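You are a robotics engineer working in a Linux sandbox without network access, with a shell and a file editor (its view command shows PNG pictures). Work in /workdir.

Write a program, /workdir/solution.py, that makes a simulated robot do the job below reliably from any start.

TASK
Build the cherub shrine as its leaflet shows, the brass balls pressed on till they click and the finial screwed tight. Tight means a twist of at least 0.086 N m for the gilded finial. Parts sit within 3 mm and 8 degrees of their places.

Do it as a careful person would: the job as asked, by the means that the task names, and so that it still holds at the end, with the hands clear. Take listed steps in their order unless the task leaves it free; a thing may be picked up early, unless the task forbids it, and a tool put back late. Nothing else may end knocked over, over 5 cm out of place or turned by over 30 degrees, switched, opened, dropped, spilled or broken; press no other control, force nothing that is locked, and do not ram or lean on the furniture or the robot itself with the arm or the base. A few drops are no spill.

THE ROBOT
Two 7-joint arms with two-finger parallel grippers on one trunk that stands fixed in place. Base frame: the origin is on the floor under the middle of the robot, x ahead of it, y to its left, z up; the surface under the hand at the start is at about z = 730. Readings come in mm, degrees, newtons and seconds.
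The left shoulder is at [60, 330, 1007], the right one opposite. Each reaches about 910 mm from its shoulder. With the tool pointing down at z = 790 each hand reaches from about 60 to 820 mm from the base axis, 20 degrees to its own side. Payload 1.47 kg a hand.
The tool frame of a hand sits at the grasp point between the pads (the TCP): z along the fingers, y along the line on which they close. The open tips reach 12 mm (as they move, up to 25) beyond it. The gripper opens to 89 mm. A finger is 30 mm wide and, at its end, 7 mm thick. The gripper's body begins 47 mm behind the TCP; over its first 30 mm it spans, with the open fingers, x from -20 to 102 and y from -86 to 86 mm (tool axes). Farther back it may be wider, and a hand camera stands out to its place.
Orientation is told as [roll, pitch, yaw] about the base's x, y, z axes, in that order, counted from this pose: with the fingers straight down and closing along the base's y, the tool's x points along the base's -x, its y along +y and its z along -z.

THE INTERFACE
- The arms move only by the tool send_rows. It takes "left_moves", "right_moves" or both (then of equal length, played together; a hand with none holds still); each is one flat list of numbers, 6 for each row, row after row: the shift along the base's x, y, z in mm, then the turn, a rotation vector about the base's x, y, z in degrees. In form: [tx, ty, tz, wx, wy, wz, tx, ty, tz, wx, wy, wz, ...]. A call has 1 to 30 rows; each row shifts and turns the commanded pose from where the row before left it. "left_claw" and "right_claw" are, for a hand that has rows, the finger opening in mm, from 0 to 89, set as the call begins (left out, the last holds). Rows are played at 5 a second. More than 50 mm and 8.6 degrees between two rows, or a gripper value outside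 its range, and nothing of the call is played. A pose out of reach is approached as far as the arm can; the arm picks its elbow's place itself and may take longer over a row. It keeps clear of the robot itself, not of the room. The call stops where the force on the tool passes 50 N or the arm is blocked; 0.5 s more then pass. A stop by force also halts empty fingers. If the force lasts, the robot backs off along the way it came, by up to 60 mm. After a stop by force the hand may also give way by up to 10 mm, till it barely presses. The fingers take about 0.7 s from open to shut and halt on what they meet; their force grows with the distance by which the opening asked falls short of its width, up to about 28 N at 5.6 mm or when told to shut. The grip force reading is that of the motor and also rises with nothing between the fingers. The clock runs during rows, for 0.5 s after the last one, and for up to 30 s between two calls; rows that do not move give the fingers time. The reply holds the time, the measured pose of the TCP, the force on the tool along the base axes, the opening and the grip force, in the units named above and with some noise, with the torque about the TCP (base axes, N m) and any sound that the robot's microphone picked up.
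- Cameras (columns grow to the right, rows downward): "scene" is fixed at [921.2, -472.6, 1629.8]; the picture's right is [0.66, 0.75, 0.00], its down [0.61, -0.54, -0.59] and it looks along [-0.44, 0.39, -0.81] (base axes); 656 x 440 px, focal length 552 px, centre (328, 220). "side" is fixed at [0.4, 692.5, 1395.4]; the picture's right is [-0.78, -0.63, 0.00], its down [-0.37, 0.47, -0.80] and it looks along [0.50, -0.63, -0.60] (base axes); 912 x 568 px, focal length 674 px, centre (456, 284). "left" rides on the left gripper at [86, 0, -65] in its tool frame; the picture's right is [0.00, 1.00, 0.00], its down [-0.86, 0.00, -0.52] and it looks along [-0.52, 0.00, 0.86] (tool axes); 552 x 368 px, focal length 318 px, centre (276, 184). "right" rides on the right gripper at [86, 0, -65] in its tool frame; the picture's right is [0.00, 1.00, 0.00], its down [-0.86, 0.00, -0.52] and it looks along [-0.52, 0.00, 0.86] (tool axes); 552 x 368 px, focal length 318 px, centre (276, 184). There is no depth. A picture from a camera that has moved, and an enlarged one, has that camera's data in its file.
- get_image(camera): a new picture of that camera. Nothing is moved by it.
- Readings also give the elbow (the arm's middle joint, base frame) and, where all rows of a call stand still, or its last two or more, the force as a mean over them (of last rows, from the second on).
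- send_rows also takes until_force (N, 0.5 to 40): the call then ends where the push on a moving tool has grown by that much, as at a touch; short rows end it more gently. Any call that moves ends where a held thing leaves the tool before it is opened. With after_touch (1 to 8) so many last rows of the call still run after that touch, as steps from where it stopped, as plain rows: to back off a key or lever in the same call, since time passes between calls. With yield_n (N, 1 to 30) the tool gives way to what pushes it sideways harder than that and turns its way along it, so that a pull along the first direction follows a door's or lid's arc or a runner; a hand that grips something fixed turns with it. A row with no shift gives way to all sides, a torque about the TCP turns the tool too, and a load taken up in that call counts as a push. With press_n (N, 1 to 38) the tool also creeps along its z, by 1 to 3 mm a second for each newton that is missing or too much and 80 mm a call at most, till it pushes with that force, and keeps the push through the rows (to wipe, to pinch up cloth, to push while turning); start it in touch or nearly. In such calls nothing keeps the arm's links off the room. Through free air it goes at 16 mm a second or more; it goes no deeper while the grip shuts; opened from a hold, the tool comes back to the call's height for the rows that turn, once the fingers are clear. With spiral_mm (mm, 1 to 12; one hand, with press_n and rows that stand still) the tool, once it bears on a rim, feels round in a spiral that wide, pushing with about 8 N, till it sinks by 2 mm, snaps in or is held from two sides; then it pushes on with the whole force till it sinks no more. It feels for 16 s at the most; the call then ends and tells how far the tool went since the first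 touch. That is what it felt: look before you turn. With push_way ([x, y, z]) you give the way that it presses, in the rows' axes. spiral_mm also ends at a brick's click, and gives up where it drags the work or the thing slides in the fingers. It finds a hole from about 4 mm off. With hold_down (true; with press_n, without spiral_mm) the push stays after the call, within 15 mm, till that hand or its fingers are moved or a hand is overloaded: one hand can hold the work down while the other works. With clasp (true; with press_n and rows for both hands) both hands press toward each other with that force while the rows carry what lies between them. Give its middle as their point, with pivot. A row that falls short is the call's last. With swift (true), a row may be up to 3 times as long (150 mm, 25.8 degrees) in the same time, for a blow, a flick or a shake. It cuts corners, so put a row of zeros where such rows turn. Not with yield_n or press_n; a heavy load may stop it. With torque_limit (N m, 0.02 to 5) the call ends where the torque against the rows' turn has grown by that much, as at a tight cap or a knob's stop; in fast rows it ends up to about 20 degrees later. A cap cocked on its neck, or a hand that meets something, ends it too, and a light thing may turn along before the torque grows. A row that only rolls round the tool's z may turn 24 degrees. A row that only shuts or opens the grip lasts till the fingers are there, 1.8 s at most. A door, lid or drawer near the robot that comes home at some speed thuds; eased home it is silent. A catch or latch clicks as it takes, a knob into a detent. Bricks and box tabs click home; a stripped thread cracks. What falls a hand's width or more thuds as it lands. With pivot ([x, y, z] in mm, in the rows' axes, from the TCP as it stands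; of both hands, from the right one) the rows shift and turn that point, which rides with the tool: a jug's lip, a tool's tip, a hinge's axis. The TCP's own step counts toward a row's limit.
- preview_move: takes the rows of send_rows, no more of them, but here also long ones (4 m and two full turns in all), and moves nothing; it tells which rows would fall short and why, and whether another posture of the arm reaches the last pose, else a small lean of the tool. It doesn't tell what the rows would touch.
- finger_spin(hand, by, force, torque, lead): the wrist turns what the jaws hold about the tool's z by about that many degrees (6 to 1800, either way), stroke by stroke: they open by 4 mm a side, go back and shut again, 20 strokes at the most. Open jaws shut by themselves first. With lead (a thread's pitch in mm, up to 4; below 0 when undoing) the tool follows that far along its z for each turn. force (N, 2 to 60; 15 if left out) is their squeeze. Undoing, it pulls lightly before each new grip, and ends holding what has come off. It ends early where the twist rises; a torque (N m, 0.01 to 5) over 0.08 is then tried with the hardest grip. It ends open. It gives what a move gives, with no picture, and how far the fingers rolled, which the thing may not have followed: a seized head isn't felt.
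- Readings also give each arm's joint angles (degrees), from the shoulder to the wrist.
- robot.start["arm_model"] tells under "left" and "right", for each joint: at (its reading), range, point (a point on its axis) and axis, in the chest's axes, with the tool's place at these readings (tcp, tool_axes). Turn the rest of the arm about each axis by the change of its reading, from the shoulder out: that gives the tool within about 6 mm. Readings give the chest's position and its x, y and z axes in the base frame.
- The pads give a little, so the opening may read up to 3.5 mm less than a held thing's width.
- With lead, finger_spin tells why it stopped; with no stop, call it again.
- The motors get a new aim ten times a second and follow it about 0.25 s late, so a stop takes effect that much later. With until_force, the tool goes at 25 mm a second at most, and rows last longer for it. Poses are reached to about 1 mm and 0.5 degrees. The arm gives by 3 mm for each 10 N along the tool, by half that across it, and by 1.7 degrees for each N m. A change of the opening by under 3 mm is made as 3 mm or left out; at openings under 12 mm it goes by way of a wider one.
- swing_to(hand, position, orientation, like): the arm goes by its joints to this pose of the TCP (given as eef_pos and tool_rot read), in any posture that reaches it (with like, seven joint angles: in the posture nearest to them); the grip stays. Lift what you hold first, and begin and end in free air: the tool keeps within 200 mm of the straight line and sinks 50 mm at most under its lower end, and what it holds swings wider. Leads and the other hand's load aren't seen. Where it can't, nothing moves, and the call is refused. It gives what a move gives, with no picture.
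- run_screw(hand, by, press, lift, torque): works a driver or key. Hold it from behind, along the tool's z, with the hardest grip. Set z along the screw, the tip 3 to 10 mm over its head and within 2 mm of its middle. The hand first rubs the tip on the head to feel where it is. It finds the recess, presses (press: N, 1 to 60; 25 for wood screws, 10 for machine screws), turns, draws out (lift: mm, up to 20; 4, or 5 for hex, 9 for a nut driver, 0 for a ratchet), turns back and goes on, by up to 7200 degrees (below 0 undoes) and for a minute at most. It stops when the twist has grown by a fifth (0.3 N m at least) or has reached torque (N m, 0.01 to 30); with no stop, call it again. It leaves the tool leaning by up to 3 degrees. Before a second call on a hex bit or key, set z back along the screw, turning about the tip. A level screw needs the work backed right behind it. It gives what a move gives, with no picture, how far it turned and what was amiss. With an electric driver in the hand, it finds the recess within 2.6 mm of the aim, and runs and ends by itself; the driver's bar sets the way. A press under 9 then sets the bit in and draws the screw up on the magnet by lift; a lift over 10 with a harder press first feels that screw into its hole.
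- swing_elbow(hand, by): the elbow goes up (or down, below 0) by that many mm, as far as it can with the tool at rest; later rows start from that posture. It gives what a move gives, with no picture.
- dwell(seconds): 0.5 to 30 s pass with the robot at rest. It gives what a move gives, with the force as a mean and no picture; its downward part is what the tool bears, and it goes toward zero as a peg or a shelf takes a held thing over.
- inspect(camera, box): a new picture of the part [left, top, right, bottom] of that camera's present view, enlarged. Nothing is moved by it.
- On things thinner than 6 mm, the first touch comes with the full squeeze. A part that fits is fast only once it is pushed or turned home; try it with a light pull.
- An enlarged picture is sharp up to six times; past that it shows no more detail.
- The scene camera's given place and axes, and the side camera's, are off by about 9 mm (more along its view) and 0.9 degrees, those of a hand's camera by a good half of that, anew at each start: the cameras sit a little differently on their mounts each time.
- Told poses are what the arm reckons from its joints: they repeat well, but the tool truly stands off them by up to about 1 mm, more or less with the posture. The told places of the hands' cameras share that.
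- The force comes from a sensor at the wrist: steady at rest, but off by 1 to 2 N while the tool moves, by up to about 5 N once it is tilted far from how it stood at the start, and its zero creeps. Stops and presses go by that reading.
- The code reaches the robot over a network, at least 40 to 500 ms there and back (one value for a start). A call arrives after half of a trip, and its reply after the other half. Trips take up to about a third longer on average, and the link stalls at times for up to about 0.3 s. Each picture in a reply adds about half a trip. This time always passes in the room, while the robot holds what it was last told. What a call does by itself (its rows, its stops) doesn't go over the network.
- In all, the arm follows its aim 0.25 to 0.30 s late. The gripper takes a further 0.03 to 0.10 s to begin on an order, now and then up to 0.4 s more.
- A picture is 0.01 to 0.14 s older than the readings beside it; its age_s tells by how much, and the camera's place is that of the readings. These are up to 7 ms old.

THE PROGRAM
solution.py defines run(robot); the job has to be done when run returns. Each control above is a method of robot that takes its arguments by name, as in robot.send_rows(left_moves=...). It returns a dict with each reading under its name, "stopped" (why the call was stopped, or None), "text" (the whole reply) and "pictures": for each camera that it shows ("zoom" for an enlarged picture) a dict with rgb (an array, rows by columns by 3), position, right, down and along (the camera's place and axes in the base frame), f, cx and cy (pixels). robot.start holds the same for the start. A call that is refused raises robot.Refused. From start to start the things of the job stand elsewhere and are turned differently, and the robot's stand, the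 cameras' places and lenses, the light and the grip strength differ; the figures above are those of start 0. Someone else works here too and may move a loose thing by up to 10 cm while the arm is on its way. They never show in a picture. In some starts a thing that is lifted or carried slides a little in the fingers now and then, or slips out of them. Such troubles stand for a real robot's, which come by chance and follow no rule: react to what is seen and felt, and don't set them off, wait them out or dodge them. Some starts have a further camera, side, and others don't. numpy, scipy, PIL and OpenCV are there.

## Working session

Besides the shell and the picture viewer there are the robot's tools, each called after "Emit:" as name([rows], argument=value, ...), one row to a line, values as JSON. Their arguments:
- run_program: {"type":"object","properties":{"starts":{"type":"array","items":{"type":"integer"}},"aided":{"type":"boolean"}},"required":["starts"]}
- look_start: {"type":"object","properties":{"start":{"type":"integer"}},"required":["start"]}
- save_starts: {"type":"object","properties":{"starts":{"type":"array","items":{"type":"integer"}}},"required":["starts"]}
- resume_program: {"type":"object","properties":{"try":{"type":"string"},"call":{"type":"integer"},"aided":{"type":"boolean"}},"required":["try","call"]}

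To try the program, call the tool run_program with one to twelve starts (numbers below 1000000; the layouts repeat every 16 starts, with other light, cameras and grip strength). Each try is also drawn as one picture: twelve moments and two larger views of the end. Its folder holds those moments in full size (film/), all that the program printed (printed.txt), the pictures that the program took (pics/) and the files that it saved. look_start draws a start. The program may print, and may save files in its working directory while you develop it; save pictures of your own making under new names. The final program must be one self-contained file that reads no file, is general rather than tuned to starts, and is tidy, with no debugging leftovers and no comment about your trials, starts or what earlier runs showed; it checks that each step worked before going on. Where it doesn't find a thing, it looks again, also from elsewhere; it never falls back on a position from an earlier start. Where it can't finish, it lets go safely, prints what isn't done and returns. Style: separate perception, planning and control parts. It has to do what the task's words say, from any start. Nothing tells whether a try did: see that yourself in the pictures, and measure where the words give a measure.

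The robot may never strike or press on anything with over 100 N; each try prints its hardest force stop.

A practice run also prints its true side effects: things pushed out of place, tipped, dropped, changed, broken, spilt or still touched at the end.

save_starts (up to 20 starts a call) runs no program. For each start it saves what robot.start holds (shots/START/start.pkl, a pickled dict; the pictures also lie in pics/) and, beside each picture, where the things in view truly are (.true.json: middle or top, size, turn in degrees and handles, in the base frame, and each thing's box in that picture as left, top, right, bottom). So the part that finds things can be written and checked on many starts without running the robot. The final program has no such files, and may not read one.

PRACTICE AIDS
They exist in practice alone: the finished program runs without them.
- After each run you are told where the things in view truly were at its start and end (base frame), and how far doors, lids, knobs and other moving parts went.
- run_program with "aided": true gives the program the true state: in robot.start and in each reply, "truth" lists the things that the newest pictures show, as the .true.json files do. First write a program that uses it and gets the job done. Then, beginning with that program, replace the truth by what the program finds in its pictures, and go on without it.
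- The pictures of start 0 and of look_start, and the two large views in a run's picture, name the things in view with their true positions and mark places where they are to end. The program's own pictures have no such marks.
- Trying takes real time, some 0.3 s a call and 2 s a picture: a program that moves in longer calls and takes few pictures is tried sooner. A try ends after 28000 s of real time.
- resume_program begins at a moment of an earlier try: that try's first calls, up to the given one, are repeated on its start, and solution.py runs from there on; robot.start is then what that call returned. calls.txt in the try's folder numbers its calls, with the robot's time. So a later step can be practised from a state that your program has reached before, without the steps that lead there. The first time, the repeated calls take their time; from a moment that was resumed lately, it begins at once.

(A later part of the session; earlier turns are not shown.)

View /tmp/s.png

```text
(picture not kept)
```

```bash
cd /workdir; ls -la . src dev
```

```text
.:
total 44
drwxr-xr-x  8 agent agent 4096 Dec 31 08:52 .
drwxr-xr-x 22 root  root  4096 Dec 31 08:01 ..
drwxr-xr-x  2 agent agent 4096 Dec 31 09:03 dev
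drwxr-xr-x  2 agent agent 4096 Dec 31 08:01 pics
drwxr-xr-x 13 agent agent 4096 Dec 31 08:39 runs
drwxr-xr-x 18 agent agent 4096 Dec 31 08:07 shots
-rw-r--r--  1 agent agent 4477 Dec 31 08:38 solution.py
drwxr-xr-x  2 agent agent 4096 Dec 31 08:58 src
drwxr-xr-x  3 agent agent 4096 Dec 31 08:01 start0

dev:
total 258280
drwxr-xr-x 2 agent agent     4096 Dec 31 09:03 .
drwxr-xr-x 8 agent agent     4096 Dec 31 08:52 ..
-rw-r--r-- 1 agent agent      457 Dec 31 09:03 C0.pkl
-rw-r--r-- 1 agent agent     3227 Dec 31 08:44 ba.py
-rw-r--r-- 1 agent agent     3205 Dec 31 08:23 ba0.py
-rw-r--r-- 1 agent agent     2516 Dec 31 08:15 base.py
-rw-r--r-- 1 agent agent 71904226 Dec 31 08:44 cal0.pkl
-rw-r--r-- 1 agent agent     1412 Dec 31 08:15 e1.py
-rw-r--r-- 1 agent agent     2651 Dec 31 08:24 e2.py
-rw-r--r-- 1 agent agent     1961 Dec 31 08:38 e3.py
-rw-r--r-- 1 agent agent     1020 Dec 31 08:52 lib.py
-rw-r--r-- 1 agent agent     8501 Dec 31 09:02 pm.py
-rw-r--r-- 1 agent agent     1063 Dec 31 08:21 sheet.py
-rw-r--r-- 1 agent agent 24061628 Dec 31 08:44 sv0.pkl
-rw-r--r-- 1 agent agent 24061628 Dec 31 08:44 sv1.pkl
-rw-r--r-- 1 agent agent 24061628 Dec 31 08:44 sv10.pkl
-rw-r--r-- 1 agent agent 24063018 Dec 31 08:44 sv11.pkl
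-rw-r--r-- 1 agent agent 24061628 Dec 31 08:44 sv2.pkl
-rw-r--r-- 1 agent agent 24061628 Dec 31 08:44 sv3.pkl
-rw-r--r-- 1 agent agent 24061628 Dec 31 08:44 sv4.pkl
-rw-r--r-- 1 agent agent 24061628 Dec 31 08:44 sv5.pkl

src:
total 32
drwxr-xr-x 2 agent agent  4096 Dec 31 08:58 .
drwxr-xr-x 8 agent agent  4096 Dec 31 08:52 ..
-rw-r--r-- 1 agent agent   280 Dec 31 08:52 00_head.py
-rw-r--r-- 1 agent agent 10258 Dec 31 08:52 10_geometry.py
-rw-r--r-- 1 agent agent  7512 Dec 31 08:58 30_fit.py
```

```bash
cd /workdir; cat src/00_head.py src/10_geometry.py src/30_fit.py
```

```text
"""Builds the cherub shrine in the order of its leaflet."""

import itertools
from dataclasses import dataclass, field, replace
from functools import cached_property, lru_cache

import cv2
import numpy as np
from scipy import ndimage
from scipy.spatial.transform import Rotation

# ---------------------------------------------------------------------------
# Geometry. Poses are 4 x 4 matrices; lengths are in mm and angles in degrees.
# ---------------------------------------------------------------------------

UP = np.array([0.0, 0.0, 1.0])
inverse = np.linalg.inv


def length(vectors):
    return np.linalg.norm(vectors, axis=-1)


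def unit(vectors):
    vectors = np.asarray(vectors, float)
    return vectors / (length(vectors)[..., None] + 1e-12)


def shift(x=0.0, y=0.0, z=0.0):
    pose = np.eye(4)
    pose[:3, 3] = x, y, z
    return pose


def turn(x=0.0, y=0.0, z=0.0):
    """The turn by a rotation vector."""
    pose = np.eye(4)
    pose[:3, :3] = cv2.Rodrigues(np.radians([x, y, z]))[0]
    return pose


def turn_between(start, end):
    """The rotation vector, in base axes, from one pose to another."""
    return Rotation.from_matrix(end[:3, :3] @ start[:3, :3].T).as_rotvec(degrees=True)


def turned(pose, vector, about=None):
    """The pose turned about a point (its own origin if none is given)."""
    about = pose[:3, 3] if about is None else about
    return shift(*about) @ turn(*vector) @ shift(*-about) @ pose


def angle_between(first, second):
    return np.degrees(np.arccos(np.clip((unit(first) * unit(second)).sum(-1), -1, 1)))


def yaw_of(pose):
    return np.degrees(np.arctan2(pose[1, 0], pose[0, 0]))


def transform(pose, points):
    return np.asarray(points, float) @ pose[:3, :3].T + pose[:3, 3]


def interpolate(image, places):
    """Bilinear samples of an image at an array of (column, row) places."""
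    count = places.size // 2
    grid = np.zeros((count // 256 + 1, 256, 2), np.float32)
    grid.reshape(-1, 2)[:count] = places.reshape(-1, 2)
    values = cv2.remap(image, grid, None, cv2.INTER_LINEAR, borderMode=cv2.BORDER_REPLICATE)
    return values.reshape(-1, *image.shape[2:])[:count].reshape(places.shape[:-1] + image.shape[2:])


def rectangle(width, depth, x=0.0, y=0.0):
    return np.array([(-1, -1), (1, -1), (1, 1), (-1, 1)]) * (width / 2, depth / 2) + (x, y)


def oval(width, depth, x=0.0, y=0.0, corners=24):
    angles = np.linspace(0, 2 * np.pi, corners, endpoint=False)
    return np.c_[x + width / 2 * np.cos(angles), y + depth / 2 * np.sin(angles)]


def arch(width, foot, top):
    angles = np.linspace(0, np.pi, 25)
    bow = np.c_[np.cos(angles), np.sin(angles) - 1] * width / 2 + (0, top)
    return np.r_[[(-width / 2, foot), (width / 2, foot)], bow]


class Section:
    """A plane figure: an outline and holes, all given anticlockwise."""

    def __init__(self, outline, holes=()):
        loops = [np.array(outline, float)] + [np.array(hole, float)[::-1] for hole in holes]
        self.starts = np.concatenate(loops)
        self.ends = np.concatenate([np.roll(loop, -1, 0) for loop in loops])
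        before = np.concatenate([np.roll(loop, 1, 0) for loop in loops])
        self.normals = unit(self.ends - self.starts)[:, ::-1] * (1, -1)
        self.normals_before = unit(self.starts - before)[:, ::-1] * (1, -1)
        self.low, self.high = self.starts.min(0) - 12, self.starts.max(0) + 12
        self.cell = (self.high - self.low).max() / 160

    @cached_property
    def _table(self):
        """On a grid: the signed distance and the way from the nearest point of the rim."""
        axes = [np.arange(a, b + self.cell, self.cell) for a, b in zip(self.low, self.high)]
        grid = axes[0] + 1j * axes[1][:, None]
        nearest, winding = np.full(grid.shape, 1e9 + 0j), 0.0
        for start, end in zip(self.starts @ (1, 1j), self.ends @ (1, 1j)):
            away = grid - start - np.clip(((grid - start) / (end - start)).real, 0, 1) * (end - start)
            nearest = np.where(abs(away) < abs(nearest), away, nearest)
            winding = winding + np.angle((end - grid) * np.conj(start - grid))
        signed = np.where(winding > np.pi, -1, 1) * abs(nearest)
        return np.dstack([signed, nearest.real, nearest.imag]).astype(np.float32)

    def distance(self, places):
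        inside = np.minimum(np.maximum(places, self.low), self.high)
        values = interpolate(self._table, (inside - self.low) / self.cell)
        away = places - inside + values[:, 1:]
        return np.where(values[:, 0] < 11, values[:, 0],
                        np.maximum(values[:, 0], np.hypot(away[:, 0], away[:, 1])))


class Prism:
    """A section drawn out along z.

    Like every solid it has `edges`, each with two ends and the normals of its two faces.
    """

    def __init__(self, outline, bottom, top, holes=(), pose=np.eye(4), drawn=True):
        self.section, self.bottom, self.top = Section(outline, holes), bottom, top
        self.pose, self.into, self.drawn = pose, inverse(pose), drawn
        section = self.section

        def at(places, z):
            return np.c_[places, np.full(len(places), z)]

        walls = at(section.normals, 0)
        rims = [np.stack([at(section.starts, z), at(section.ends, z), walls, 0 * walls + UP * way], 1)
                for z, way in ((bottom, -1), (top, 1))]
        posts = np.stack([at(section.starts, bottom), at(section.starts, top), walls,
                          at(section.normals_before, 0)], 1)
        self.edges = np.concatenate(rims + [posts])

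    def distance(self, points):
        points = transform(self.into, points)
        across = self.section.distance(points[:, :2])
        along = np.maximum(self.bottom - points[:, 2], points[:, 2] - self.top)
        return np.where((across > 0) & (along > 0), np.hypot(across, along), np.maximum(across, along))


class Lathe:
    """A profile of (radius, height) corners turned about z."""

    def __init__(self, profile, pose=np.eye(4), drawn=True, sides=36):
        self.section = section = Section(profile)
        self.pose, self.into, self.drawn = pose, inverse(pose), drawn

        def at(places, step):
            angles = (np.arange(sides)[:, None] + step) * 2 * np.pi / sides
            return np.stack([places[:, 0] * np.cos(angles), places[:, 0] * np.sin(angles),
                             places[:, 1] + 0 * angles], -1).reshape(-1, 3)

        rings = np.stack([at(section.starts, 0), at(section.starts, 1),
                          at(section.normals, 0.5), at(section.normals_before, 0.5)], 1)
        ribs = np.stack([at(section.starts, 0), at(section.ends, 0),
                         at(section.normals, -0.5), at(section.normals, 0.5)], 1)
        edges = np.concatenate([rings, ribs])
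        self.edges = edges[length(edges[:, :2, :2]).max(1) > 1e-6]

    def distance(self, points):
        points = transform(self.into, points)
        points[:, 1] = np.hypot(points[:, 0], points[:, 1])
        return self.section.distance(points[:, 1:])


def plate(outline, front, back, holes=(), drawn=True):
    """An upright prism: its outline is in (x, z) and it reaches from y = front to back."""
    return Prism(outline, -back, -front, holes, turn(x=90), drawn)


class Shape:
    """A rigid body made of solids."""

    def __init__(self, *solids):
        self.solids = solids
        placed = [solid.edges @ solid.pose[:3, :3].T + np.outer((1, 1, 0, 0), solid.pose[:3, 3])
                  for solid in solids]
        self.corners = np.concatenate(placed)[:, 0]
        self.edges = np.concatenate([edges for edges, solid in zip(placed, solids) if solid.drawn])
        self.sharp = angle_between(self.edges[:, 2], self.edges[:, 3]) > 50
        self.low, self.high = self.corners.min(0), self.corners.max(0)
        self.middle = (self.low + self.high) / 2
        self.radius = length(self.corners - self.middle).max()

    def distance(self, points):
        return np.min([solid.distance(points) for solid in self.solids], axis=0)

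    def contour(self, eye, count):
        """Evenly spread points on the edges that face an eye.

        Gives the points, the edges' directions, their outward normals and whether each
        is a silhouette. What hides the points is not considered.
        """
        starts, ends, first, second = self.edges.transpose(1, 0, 2)
        sight = unit(eye - (starts + ends) / 2)
        facing = np.array([(first * sight).sum(1) > 0, (second * sight).sum(1) > 0])
        rim = facing[0] != facing[1]
        sizes = length(np.cross(ends - starts, sight)) * (rim | self.sharp & facing[0])
        run = np.cumsum(sizes)
        marks = (np.arange(count) + np.random.default_rng(0).random(count)) * run[-1] / count
        index = np.searchsorted(run, marks)
        along = (ends - starts)[index]
        points = ends[index] - along * ((run[index] - marks) / sizes[index])[:, None]
        return points, unit(along), unit(first[index] + second[index]), rim[index]

    def hides(self, points, eye):
        """Which points this shape hides from an eye."""
        ways = unit(eye - points) + 1e-9
        spans = np.array([(self.low - points) / ways, (self.high - points) / ways])
        gone = np.maximum(spans.min(0).max(1), 0)
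        limit = np.minimum(spans.max(0).min(1), length(eye - points))
        hidden = np.zeros(len(points), bool)
        live = np.flatnonzero(gone < limit)
        while len(live):
            room = self.distance(points[live] + ways[live] * gone[live, None])
            hidden[live] = room < 0
            gone[live] += room + np.minimum(0.5 + 0.2 * gone[live], 2.5)
            live = live[(room >= 0) & (gone[live] < limit[live])]
        return hidden


@dataclass(eq=False)
class Body:
    """A shape at a pose."""

    shape: Shape
    pose: np.ndarray

    @property
    def middle(self):
        return transform(self.pose, self.shape.middle)

    @property
    def corners(self):
        return transform(self.pose, self.shape.corners)

    def distance(self, points, within=np.inf):
        """Signed distances; beyond `within` they are only lower bounds."""
        points = transform(inverse(self.pose), points)
        room = length(np.maximum(np.maximum(self.shape.low - points, points - self.shape.high), 0))
        near = room < within
        if near.any():
            room[near] = self.shape.distance(points[near])
        return room

    def hides(self, points, eye):
        into = inverse(self.pose)
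        return self.shape.hides(transform(into, points), transform(into, eye))
# ---------------------------------------------------------------------------
# Perception: fitting a shape's edges to pictures
# ---------------------------------------------------------------------------

OPPONENT = np.array([[0.33, 0.34, 0.33], [0.7, -0.7, 0.0], [0.4, 0.4, -0.8]], np.float32)


class View:
    """A picture with its camera. `doubt` is how far the camera may stand off its pose."""

    def __init__(self, picture, mount=np.eye(4), doubt=0.3):
        told = np.eye(4)
        told[:3] = np.column_stack([picture[key] for key in ("right", "down", "along", "position")])
        self.pose = told @ mount
        self.focal = picture["f"]
        self.centre = np.array([picture["cx"], picture["cy"]]) - 0.5
        self.rgb = np.ascontiguousarray(picture["rgb"])
        self.doubt = doubt
        self.hiders = []

    @property
    def eye(self):
        return self.pose[:3, 3]

    def project(self, points):
        local = (points - self.eye) @ self.pose[:3, :3]
        return self.centre + self.focal * local[..., :2] / np.maximum(local[..., 2:], 1e-3)

    def contains(self, points, border=3):
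        pixels = self.project(points)
        return ((pixels > border) & (pixels < np.array(self.rgb.shape[1::-1]) - 1 - border)).all(-1)

    def pixel_size(self, point):
        return max((point - self.eye) @ self.pose[:3, 2], 60) / self.focal

    def on_level(self, pixels, z):
        """Where the rays through pixels meet a level plane."""
        rays = (pixels - self.centre) / self.focal @ self.pose[:3, :2].T + self.pose[:3, 2]
        return self.eye + rays * (z - self.eye[2]) / np.minimum(rays[..., 2:], -1e-3)

    def visible(self, points, bodies=()):
        seen = self.contains(points)
        for body in (*bodies, *self.hiders):
            if seen.any():
                seen[seen] = ~body.hides(points[seen], self.eye)
        return seen


@lru_cache(maxsize=24)
def slopes_of(view, blur):
    """A view's colour gradients at one scale, and the gradient that counts as a faint edge."""
    smooth = cv2.GaussianBlur(cv2.transform(view.rgb.astype(np.float32), OPPONENT), (0, 0), blur)
    across, down = (cv2.Sobel(smooth, -1, *order, scale=blur / 3) for order in ((1, 0), (0, 1)))
    grain = np.percentile(length(across[::7, ::7]), 35)
    return across, down, 2 * grain + 0.02 * smooth[..., 0] + 0.4


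class Trace:
    """A body's visible edges in one view, and the picture's edges beside them."""

    def __init__(self, body, view, hiders=(), count=300):
        self.view = view
        eye = transform(inverse(body.pose), view.eye)
        inside = view.contains(transform(body.pose, body.shape.contour(eye, 200)[0])).mean()
        points, ways, normals, rim = body.shape.contour(eye, int(count / max(inside, 0.1)))
        lifted = transform(body.pose, points + 0.35 * normals)
        seen = view.visible(lifted, [body])
        possible = seen.sum()
        seen[seen] = view.visible(lifted[seen], hiders)
        self.share = inside * seen.sum() / max(possible, 1)
        self.points, self.ways, self.normals, self.rim = points[seen], ways[seen], normals[seen], rim[seen]
        self.pixel = view.pixel_size(lifted[seen].mean(0) if seen.any() else body.middle)

    def search(self, pose, spread):
        """Finds the edges of the picture to both sides of each point."""
        view = self.view
        self.spread = max(spread, 0.9 * self.pixel)
        self.origins = transform(pose, self.points)
        ways = self.ways @ pose[:3, :3].T
        self.sides = unit(np.cross(ways, self.origins - view.eye))
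        pixels = view.project(self.origins)
        along = unit(view.project(self.origins + ways) - pixels).astype(np.float32)[:, None, None]
        step = max(self.spread / 6, 0.7 * self.pixel)
        half = int(3 * self.spread / step) + 2
        offsets = np.arange(-half, half + 1) * step
        places = pixels[:, None] + (view.project(self.origins + self.sides) - pixels)[:, None] * offsets[:, None]
        blur = 1.0 if step < 1.6 * self.pixel else 2.5
        across, down, faint = (interpolate(image, places) for image in slopes_of(view, blur))
        crossing = length(across * along[..., 1] - down * along[..., 0])
        skew = length(across * along[..., 0] + down * along[..., 1])
        before, here, after = crossing[:, :-2], crossing[:, 1:-1], crossing[:, 2:]
        peak = (here > before) & (here >= after)
        power = np.maximum(here ** 2 - 6 * skew[:, 1:-1] ** 2, 0) * peak
        self.quality = power / (here ** 2 + faint[:, 1:-1] ** 2)
        self.pull = self.quality * np.sqrt(np.minimum(here / faint[:, 1:-1], 9))
        self.offsets = offsets[1:-1] + peak * step * (after - before) / (4 * here - 2 * (before + after) + 1e-6)

    def _nearness(self, pose):
        gone = ((transform(pose, self.points) - self.origins) * self.sides).sum(1)
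        gaps = self.offsets - gone[:, None]
        return gaps, np.exp(-0.5 * (gaps / self.spread) ** 2)

    def misses(self, pose):
        """For each point: the way to its likely edge, and the trust in that."""
        gaps, nearness = self._nearness(pose)
        weights = nearness * self.pull
        total = weights.sum(1)
        return (weights * gaps).sum(1) / (total + 1e-9), total / (total + 0.4)

    def support(self, pose):
        """For each point: how well the picture has an edge there, from 0 to 1."""
        return (self._nearness(pose)[1] * self.quality).max(1, initial=0)


@dataclass
class Fit:
    pose: np.ndarray
    support: float
    count: int


def fit(body, views, slack, reach, hiders=(), axes=np.eye(4), count=300):
    """Moves a body till its edges lie on those in the views.

    `slack` is how far it is expected to be off: three shifts and three turns about its
    middle, in `axes`. Edges are sought from about `reach` away.
    """
    frame = axes.copy()
    frame[:3, 3] = body.middle
    spreads = np.geomspace(max(reach, 0.3), 0.25, 2 + int(np.log2(max(reach, 0.3) / 0.25)))
    doubts = np.r_[slack, np.repeat([view.doubt for view in views], 3)]
    prior = 1 / np.maximum(doubts, 1e-4) ** 2
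    state, pose, traces = np.zeros(len(prior)), body.pose, []
    for stage, spread in enumerate(spreads):
        if stage in (0, len(spreads) - 2):
            traces = [Trace(Body(body.shape, pose), view, hiders, count) for view in views]
        drifts = state[6:].reshape(-1, 3)
        for trace, drift in zip(traces, drifts):
            trace.search(shift(*drift) @ pose, spread)
        for _ in range(3):
            normal, pull = np.diag(prior), -prior * state
            for index, (trace, drift) in enumerate(zip(traces, drifts)):
                misses, trust = trace.misses(shift(*drift) @ pose)
                levers = np.radians(np.cross(trace.origins - frame[:3, 3], trace.sides))
                rows = np.c_[trace.sides @ frame[:3, :3], levers @ frame[:3, :3], trace.sides]
                weighted = rows.T * trust / (2 * trace.spread ** 2)
                own = np.r_[:6, 6 + 3 * index:9 + 3 * index]
                normal[np.ix_(own, own)] += weighted @ rows
                pull[own] += weighted @ misses
            state += np.linalg.solve(normal, pull)
            pose = frame @ shift(*state[:3]) @ turn(*state[3:6]) @ inverse(frame) @ body.pose
    support = np.concatenate([[]] + [trace.support(shift(*drift) @ pose)
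                                     for trace, drift in zip(traces, state[6:].reshape(-1, 3))])
    return Fit(pose, support.sum() / (len(support) + 5), len(support))
```

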